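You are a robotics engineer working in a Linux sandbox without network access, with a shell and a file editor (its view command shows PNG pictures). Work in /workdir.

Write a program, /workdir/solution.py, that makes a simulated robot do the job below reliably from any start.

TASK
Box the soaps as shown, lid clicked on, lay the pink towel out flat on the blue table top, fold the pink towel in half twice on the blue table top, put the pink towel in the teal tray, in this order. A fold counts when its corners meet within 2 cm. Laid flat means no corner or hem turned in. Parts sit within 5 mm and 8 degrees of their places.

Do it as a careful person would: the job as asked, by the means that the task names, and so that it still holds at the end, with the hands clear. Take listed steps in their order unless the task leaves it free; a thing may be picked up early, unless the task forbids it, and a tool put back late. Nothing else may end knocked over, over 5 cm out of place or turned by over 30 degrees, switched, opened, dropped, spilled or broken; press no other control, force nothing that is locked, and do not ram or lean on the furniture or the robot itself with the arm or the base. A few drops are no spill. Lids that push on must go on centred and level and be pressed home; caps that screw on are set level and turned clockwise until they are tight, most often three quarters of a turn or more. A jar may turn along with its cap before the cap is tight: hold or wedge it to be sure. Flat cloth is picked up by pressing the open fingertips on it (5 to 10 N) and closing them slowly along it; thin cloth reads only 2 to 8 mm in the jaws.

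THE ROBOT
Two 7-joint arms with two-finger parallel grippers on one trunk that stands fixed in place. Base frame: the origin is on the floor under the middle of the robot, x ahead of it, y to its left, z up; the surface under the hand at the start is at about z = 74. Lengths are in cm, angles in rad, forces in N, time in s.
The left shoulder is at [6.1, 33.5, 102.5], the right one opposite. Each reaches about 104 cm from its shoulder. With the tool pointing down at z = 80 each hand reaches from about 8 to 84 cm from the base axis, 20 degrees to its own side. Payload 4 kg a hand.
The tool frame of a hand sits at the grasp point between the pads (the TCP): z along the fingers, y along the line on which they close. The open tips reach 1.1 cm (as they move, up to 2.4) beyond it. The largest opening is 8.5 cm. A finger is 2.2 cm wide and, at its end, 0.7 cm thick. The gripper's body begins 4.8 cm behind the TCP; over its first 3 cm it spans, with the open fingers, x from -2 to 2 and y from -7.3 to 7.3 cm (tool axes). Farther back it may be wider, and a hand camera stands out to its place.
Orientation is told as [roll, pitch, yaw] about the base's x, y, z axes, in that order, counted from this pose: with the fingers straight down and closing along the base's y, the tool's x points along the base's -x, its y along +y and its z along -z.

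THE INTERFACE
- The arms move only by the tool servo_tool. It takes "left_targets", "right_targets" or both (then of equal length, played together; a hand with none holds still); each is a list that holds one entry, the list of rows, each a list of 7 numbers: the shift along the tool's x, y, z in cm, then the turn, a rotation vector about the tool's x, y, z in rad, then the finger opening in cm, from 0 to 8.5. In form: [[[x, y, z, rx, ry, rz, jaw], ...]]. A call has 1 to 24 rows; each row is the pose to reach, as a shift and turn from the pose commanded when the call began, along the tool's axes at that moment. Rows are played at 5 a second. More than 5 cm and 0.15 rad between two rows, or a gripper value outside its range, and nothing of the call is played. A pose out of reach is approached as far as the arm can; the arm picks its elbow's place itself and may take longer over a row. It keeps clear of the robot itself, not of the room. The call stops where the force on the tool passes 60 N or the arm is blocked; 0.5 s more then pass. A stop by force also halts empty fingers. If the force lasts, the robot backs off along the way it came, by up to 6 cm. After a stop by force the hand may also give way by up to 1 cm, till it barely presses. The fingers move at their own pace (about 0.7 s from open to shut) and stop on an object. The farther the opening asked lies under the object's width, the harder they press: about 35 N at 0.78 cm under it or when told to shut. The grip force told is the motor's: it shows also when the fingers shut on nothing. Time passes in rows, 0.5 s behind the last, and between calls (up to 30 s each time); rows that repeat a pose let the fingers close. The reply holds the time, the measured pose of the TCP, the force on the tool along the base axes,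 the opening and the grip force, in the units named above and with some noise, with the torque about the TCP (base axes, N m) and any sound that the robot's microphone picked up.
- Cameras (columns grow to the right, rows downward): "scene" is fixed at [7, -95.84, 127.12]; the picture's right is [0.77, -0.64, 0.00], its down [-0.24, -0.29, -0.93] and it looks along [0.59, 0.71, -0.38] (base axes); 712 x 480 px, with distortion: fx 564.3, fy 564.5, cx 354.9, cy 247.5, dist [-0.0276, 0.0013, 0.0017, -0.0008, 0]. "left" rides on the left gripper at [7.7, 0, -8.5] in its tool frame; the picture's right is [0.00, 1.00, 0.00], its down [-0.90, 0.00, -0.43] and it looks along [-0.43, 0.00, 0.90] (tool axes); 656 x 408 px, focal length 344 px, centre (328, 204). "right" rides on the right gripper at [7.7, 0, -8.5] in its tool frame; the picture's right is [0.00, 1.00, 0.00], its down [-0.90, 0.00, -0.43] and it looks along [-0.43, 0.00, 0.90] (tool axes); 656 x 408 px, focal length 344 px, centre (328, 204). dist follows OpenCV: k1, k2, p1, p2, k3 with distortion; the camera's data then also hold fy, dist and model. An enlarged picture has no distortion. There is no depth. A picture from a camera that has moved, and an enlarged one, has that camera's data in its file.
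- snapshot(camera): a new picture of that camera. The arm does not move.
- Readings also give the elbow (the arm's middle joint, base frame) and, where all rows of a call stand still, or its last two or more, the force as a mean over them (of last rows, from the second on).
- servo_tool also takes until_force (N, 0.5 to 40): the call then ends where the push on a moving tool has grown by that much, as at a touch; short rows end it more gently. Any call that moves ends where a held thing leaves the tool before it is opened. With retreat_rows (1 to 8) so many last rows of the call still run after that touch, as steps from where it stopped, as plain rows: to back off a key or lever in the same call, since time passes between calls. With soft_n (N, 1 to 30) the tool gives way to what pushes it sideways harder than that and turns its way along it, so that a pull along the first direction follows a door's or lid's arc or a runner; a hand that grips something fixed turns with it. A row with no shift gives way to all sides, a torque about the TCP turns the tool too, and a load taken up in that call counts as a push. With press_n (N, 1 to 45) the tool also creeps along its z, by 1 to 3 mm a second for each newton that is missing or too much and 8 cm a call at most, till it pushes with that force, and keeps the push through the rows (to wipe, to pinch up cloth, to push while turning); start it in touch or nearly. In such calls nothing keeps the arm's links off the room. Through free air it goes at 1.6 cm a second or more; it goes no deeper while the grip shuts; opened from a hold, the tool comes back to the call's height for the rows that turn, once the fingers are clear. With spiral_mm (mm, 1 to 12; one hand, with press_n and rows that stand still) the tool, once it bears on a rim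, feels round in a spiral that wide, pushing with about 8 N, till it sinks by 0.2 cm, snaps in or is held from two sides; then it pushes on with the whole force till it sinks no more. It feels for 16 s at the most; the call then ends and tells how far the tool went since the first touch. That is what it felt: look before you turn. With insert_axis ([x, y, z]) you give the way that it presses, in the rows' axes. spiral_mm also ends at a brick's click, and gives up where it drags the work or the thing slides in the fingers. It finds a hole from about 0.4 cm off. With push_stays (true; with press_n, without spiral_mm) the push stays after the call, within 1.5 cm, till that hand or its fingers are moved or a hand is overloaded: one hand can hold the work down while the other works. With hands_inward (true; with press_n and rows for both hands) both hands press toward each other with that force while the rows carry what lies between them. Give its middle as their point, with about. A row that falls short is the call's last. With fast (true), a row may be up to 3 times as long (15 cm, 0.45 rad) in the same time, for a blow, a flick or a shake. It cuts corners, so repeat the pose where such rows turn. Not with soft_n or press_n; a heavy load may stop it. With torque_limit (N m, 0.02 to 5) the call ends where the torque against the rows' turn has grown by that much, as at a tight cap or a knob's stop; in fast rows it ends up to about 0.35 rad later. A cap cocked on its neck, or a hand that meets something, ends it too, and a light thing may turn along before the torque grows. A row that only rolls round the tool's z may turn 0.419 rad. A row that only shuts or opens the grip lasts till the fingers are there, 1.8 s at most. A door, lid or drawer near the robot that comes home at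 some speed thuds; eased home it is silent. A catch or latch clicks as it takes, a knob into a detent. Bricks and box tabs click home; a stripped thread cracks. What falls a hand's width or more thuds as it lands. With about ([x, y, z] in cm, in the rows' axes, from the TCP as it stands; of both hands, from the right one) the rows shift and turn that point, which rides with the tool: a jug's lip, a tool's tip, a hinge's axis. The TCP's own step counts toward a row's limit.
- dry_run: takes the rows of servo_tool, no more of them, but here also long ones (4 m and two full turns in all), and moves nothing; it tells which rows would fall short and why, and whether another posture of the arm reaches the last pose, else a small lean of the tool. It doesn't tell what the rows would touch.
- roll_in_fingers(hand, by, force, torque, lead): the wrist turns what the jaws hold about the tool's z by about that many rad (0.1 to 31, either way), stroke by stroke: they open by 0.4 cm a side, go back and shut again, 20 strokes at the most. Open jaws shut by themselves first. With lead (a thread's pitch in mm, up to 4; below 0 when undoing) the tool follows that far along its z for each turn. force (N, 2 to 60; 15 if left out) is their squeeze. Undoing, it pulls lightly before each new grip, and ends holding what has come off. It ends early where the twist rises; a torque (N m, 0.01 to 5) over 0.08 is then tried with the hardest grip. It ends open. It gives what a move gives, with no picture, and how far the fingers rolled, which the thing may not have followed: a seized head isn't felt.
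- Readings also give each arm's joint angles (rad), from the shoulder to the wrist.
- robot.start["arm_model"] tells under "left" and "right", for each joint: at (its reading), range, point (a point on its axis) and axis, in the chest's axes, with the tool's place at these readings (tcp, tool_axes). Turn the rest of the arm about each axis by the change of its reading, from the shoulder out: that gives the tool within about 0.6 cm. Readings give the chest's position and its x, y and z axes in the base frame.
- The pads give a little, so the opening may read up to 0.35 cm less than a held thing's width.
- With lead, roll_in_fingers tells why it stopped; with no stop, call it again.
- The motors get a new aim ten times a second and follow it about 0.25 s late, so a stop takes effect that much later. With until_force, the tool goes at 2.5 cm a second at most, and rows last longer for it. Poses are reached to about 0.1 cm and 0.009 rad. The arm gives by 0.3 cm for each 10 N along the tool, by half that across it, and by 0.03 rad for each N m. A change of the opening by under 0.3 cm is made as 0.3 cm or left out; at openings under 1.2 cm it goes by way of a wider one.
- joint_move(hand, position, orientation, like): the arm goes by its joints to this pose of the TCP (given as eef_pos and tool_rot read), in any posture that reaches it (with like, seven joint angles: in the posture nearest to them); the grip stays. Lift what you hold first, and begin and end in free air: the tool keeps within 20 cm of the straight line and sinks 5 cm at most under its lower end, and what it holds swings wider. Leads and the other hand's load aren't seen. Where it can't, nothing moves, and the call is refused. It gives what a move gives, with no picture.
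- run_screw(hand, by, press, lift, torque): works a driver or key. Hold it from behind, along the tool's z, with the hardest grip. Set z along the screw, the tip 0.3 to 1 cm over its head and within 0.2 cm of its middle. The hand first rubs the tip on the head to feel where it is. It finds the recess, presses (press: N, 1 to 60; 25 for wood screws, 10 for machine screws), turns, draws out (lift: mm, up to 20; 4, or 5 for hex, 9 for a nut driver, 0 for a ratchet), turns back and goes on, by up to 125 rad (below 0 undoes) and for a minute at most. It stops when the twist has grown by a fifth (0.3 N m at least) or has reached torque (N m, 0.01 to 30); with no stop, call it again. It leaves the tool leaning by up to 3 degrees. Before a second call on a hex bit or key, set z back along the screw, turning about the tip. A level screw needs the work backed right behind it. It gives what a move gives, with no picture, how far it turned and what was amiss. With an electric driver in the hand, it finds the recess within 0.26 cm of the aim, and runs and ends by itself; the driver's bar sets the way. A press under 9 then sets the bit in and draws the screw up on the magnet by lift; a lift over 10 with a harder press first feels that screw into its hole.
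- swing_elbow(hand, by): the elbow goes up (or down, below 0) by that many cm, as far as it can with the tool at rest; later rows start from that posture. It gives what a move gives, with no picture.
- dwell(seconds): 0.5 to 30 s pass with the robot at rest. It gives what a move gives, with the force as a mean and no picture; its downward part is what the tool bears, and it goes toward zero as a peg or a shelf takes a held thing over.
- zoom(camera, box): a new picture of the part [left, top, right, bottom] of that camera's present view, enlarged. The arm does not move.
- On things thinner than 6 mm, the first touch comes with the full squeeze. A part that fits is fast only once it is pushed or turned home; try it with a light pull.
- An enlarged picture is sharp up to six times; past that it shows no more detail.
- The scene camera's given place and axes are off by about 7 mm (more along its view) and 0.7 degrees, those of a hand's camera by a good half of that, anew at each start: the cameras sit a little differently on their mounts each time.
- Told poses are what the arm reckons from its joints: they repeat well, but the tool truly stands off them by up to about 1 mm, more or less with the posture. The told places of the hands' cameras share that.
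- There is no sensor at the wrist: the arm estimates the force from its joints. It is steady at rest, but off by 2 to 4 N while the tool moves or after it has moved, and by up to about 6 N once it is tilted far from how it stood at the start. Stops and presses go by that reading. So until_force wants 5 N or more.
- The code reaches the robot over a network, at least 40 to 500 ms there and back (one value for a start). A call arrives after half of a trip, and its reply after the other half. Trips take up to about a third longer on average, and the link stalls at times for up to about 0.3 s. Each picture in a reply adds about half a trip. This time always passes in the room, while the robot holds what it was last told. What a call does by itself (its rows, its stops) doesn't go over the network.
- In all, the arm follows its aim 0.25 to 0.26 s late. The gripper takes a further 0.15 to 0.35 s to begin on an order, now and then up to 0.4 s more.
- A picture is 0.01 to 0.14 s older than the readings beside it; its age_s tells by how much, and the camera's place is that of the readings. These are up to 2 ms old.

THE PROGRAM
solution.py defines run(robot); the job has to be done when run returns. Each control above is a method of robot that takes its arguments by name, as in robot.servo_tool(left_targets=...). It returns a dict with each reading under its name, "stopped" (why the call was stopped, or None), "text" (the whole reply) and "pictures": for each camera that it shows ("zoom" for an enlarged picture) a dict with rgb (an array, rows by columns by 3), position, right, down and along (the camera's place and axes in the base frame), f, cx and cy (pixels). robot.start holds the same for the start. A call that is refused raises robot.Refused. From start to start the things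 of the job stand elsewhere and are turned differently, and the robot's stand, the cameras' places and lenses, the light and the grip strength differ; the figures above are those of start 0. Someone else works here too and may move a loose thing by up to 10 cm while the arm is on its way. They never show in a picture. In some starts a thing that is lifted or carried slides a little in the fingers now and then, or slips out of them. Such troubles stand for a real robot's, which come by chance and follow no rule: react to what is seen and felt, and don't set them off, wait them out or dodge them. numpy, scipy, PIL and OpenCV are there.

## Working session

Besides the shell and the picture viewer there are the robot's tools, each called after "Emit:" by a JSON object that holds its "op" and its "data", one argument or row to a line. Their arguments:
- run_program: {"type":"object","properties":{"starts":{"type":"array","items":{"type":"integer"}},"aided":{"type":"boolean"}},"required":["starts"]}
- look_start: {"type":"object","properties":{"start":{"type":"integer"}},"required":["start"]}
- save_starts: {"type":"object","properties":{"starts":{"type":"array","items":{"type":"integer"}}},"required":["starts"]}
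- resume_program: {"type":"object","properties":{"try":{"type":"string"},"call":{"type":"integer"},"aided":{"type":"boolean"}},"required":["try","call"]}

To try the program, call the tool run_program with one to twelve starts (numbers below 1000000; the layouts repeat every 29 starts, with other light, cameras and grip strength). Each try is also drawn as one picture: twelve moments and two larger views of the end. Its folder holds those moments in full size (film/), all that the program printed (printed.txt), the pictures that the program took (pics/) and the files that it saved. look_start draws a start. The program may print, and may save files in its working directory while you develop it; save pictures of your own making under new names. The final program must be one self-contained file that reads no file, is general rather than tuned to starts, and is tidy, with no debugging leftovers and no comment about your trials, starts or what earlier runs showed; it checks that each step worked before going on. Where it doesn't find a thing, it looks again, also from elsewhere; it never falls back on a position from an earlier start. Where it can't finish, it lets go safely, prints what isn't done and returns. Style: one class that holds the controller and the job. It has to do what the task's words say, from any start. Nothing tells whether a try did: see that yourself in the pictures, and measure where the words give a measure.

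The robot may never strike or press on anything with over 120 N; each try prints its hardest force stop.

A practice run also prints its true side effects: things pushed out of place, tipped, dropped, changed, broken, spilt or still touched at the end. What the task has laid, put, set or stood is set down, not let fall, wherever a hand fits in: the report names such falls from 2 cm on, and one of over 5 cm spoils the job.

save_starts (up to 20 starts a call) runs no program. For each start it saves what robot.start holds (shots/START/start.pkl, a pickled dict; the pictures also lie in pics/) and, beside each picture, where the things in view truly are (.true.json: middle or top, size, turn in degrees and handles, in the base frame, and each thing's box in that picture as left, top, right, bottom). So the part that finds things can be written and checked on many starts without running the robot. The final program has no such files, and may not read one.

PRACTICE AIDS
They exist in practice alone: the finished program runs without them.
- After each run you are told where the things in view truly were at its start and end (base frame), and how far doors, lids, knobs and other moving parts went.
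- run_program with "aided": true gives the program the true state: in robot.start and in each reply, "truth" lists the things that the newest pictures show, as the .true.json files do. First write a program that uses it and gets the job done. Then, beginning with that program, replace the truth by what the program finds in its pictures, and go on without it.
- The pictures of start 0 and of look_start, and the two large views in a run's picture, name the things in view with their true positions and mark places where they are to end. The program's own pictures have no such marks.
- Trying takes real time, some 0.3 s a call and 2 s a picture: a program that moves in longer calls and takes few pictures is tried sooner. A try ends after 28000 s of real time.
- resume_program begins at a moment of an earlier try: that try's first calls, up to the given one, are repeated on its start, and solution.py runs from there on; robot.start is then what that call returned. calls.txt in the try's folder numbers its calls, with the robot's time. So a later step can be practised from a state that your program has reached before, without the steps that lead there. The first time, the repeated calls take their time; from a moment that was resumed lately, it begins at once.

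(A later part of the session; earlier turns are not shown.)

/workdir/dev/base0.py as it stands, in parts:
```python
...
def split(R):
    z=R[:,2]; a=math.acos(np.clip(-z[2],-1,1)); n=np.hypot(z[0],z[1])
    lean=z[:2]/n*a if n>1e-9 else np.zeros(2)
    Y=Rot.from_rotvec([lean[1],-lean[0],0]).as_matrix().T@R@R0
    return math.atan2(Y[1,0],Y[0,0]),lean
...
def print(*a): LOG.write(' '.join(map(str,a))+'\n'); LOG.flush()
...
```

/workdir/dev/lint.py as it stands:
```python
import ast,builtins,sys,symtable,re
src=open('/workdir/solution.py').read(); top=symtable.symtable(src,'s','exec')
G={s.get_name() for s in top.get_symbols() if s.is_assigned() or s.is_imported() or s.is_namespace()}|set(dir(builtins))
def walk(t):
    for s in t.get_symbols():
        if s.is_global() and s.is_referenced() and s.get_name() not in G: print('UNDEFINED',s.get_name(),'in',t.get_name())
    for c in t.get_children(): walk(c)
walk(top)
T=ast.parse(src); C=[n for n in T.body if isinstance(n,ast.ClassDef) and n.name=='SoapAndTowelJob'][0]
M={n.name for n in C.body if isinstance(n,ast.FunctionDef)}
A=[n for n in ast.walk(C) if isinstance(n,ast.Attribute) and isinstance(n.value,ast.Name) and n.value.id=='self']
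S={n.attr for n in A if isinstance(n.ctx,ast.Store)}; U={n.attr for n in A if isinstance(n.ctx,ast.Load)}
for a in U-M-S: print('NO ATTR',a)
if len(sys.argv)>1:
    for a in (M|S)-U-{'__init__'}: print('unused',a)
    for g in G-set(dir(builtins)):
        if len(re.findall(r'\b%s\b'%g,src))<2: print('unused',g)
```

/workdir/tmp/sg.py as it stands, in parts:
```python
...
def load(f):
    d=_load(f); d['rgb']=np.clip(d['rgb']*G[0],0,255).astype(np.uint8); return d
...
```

View /workdir/tmp/m.png

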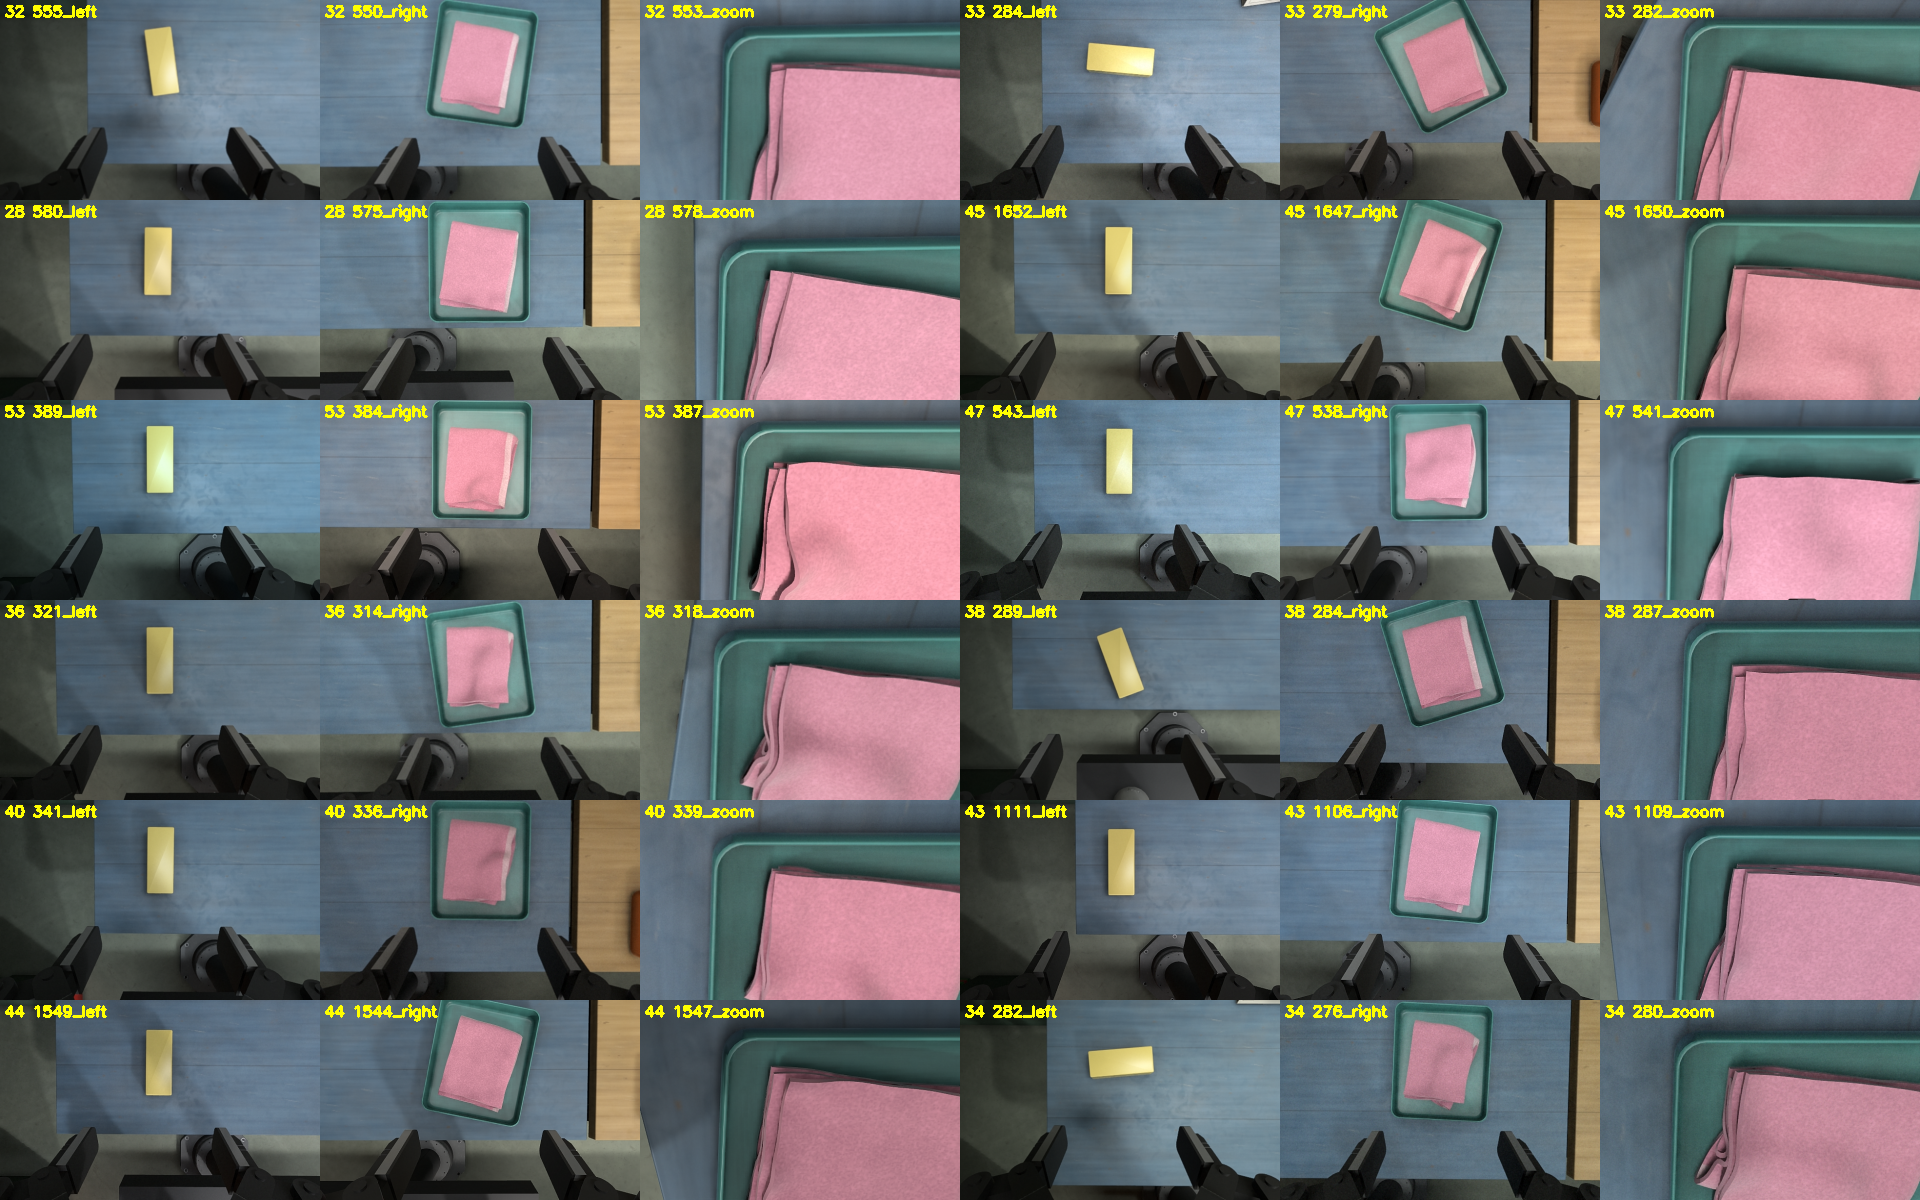

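View /workdir/runs/068_start28/film.png

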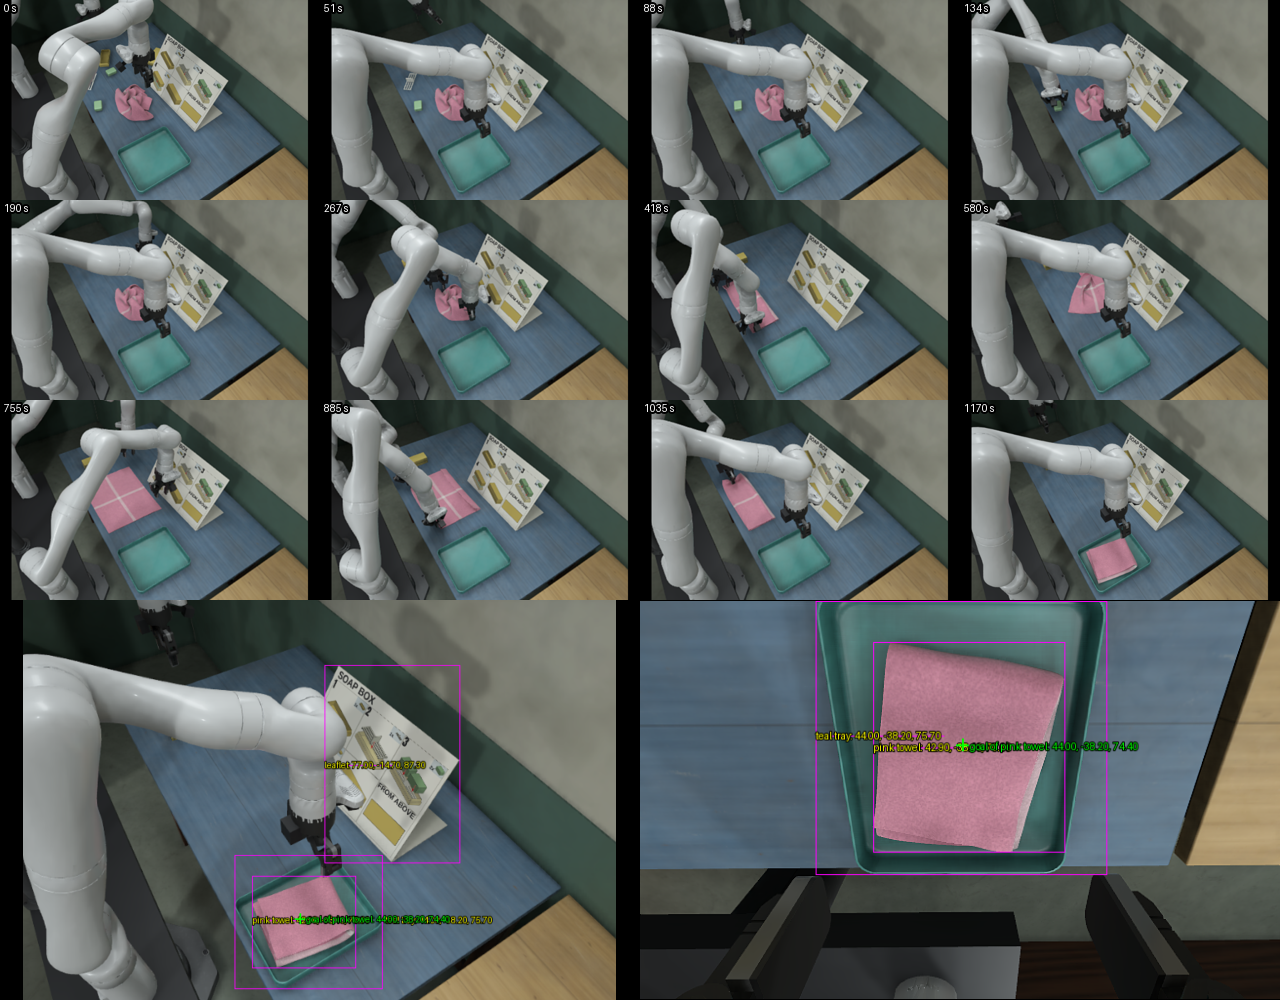

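```bash
cd /workdir; python3 - <<'E'
import glob,json,numpy as np,cv2
def num(f): return int(f.split('/')[-1].split('_')[0])
rows=[]
for k in [32,33,28,45,53,47,36,38,40,43,44,34]:
    D='runs/068_start%d'%k
    F=sorted([f for f in glob.glob(D+'/pics/*.png') if num(f)>0 and 'scene' not in f],key=num)
    P=[np.array(json.load(open(f[:-4]+'.json'))['position']) for f in F]
    nm=[f.split('_')[-1][:-4] for f in F]
    folds=sum(a=='left' and b=='zoom' for a,b in zip(nm,nm[1:]))
    trays=sum(a=='right' and b=='right' and c=='zoom' and p[2]>110 for a,b,c,p in zip(nm,nm[1:],nm[2:],P))
    end=next(i for i,p in enumerate(P) if i>7 and p[2]>123)
    rounds=[i for i in range(8,end-2) if all(P[i+m][2]>111 for m in range(3)) and abs(P[i][1]-28)<1 and abs(P[i+1][1]-22)<1]
    print(k,'first folds',folds,'tray checks',trays,'part re-searches',[num(F[i]) for i in rounds])
    for i in rounds:
        r=[]
        for f in F[i-3:i+2]:
            im=cv2.resize(cv2.imread(f),(300,186),interpolation=cv2.INTER_AREA); cv2.putText(im,'%d %s'%(k,f.split('/')[-1][:-4]),(4,16),0,0.5,(0,255,255),2); r.append(im)
        rows.append(np.hstack(r))
cv2.imwrite('tmp/m.png',np.vstack(rows[:12]) if rows else np.zeros((10,10,3),np.uint8)); print(len(rows))
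E
echo; grep -n "open(\|pickle\|truth\|aided\|import \|print(\|^class \|^def run" solution.py; grep -n -i "#.*\(trial\|start \|run \|debug\|todo\)" solution.py; python3 dev/lint.py x; wc -l solution.py
```

```text
32 first folds 3 tray checks 1 part re-searches []
33 first folds 1 tray checks 1 part re-searches []
28 first folds 3 tray checks 1 part re-searches []
45 first folds 9 tray checks 1 part re-searches [91]
53 first folds 1 tray checks 1 part re-searches [96]
47 first folds 2 tray checks 2 part re-searches [69]
36 first folds 1 tray checks 1 part re-searches []
38 first folds 1 tray checks 1 part re-searches []
40 first folds 1 tray checks 1 part re-searches []
43 first folds 4 tray checks 3 part re-searches [46]
44 first folds 8 tray checks 2 part re-searches []
34 first folds 1 tray checks 1 part re-searches []
4

7:import itertools
8:import math
9:from types import SimpleNamespace as Record
11:import cv2
12:import numpy as np
13:from scipy import ndimage
14:from scipy.optimize import least_squares
15:from scipy.spatial import KDTree
16:from scipy.spatial.distance import pdist
17:from scipy.spatial.transform import Rotation
205:class SoapAndTowelJob:
396:                    gaps.append(self.leaflet_room(self.footprint(self.held, place)).min())
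805:    def footprint(self, part, place):
812:        points = self.footprint(part, place)
1121:            elif self.footprint(box, box.frame)[:, 1].min() > min(edge + 8, place[1, 3] - 4.5):
1783:            print("Stopped:", trouble)
1787:            print("The hands are not clear:", trouble)
1789:            print("Not done:", "; ".join(STEPS[self.steps_done:]))
1818:def run(robot):
unused work
1819 solution.py
```

View /workdir/tmp/m.png

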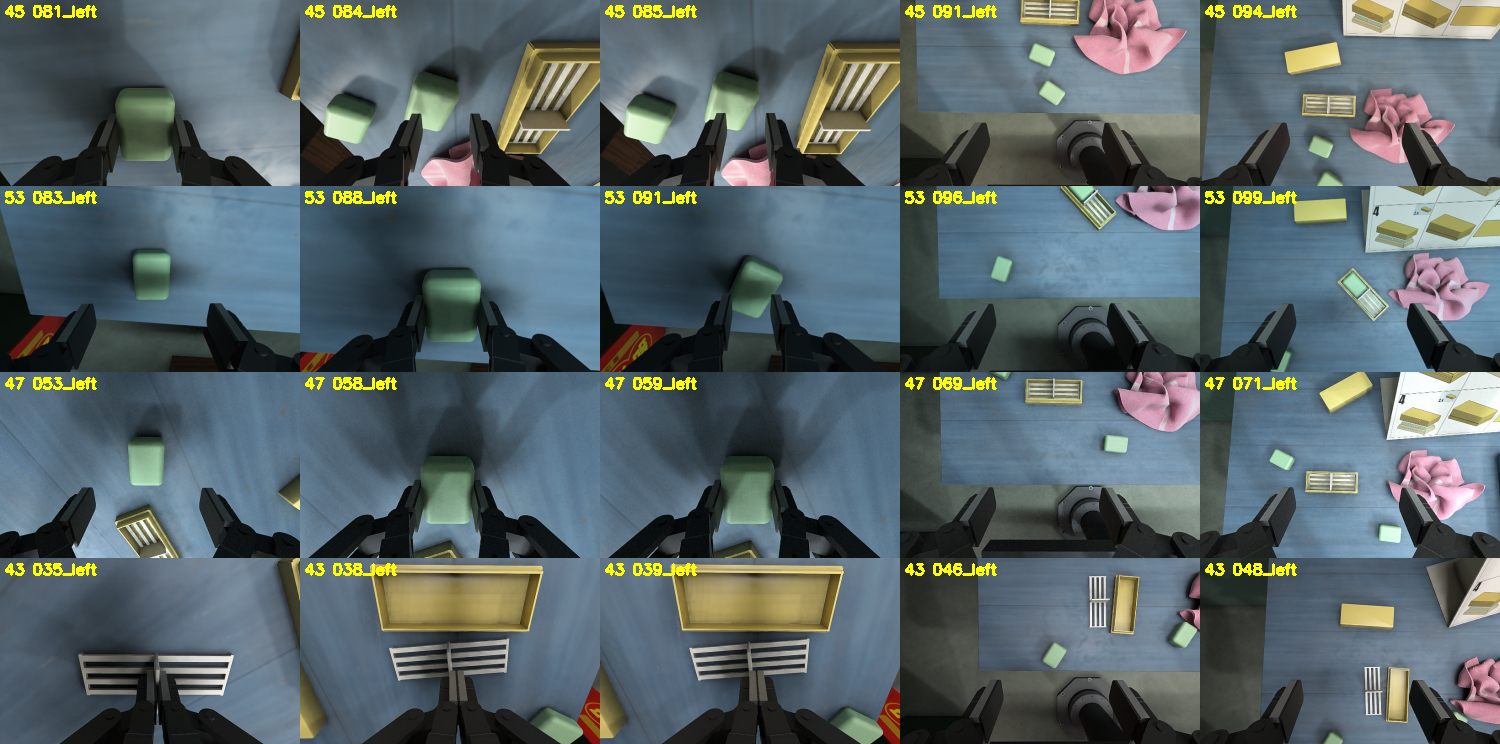

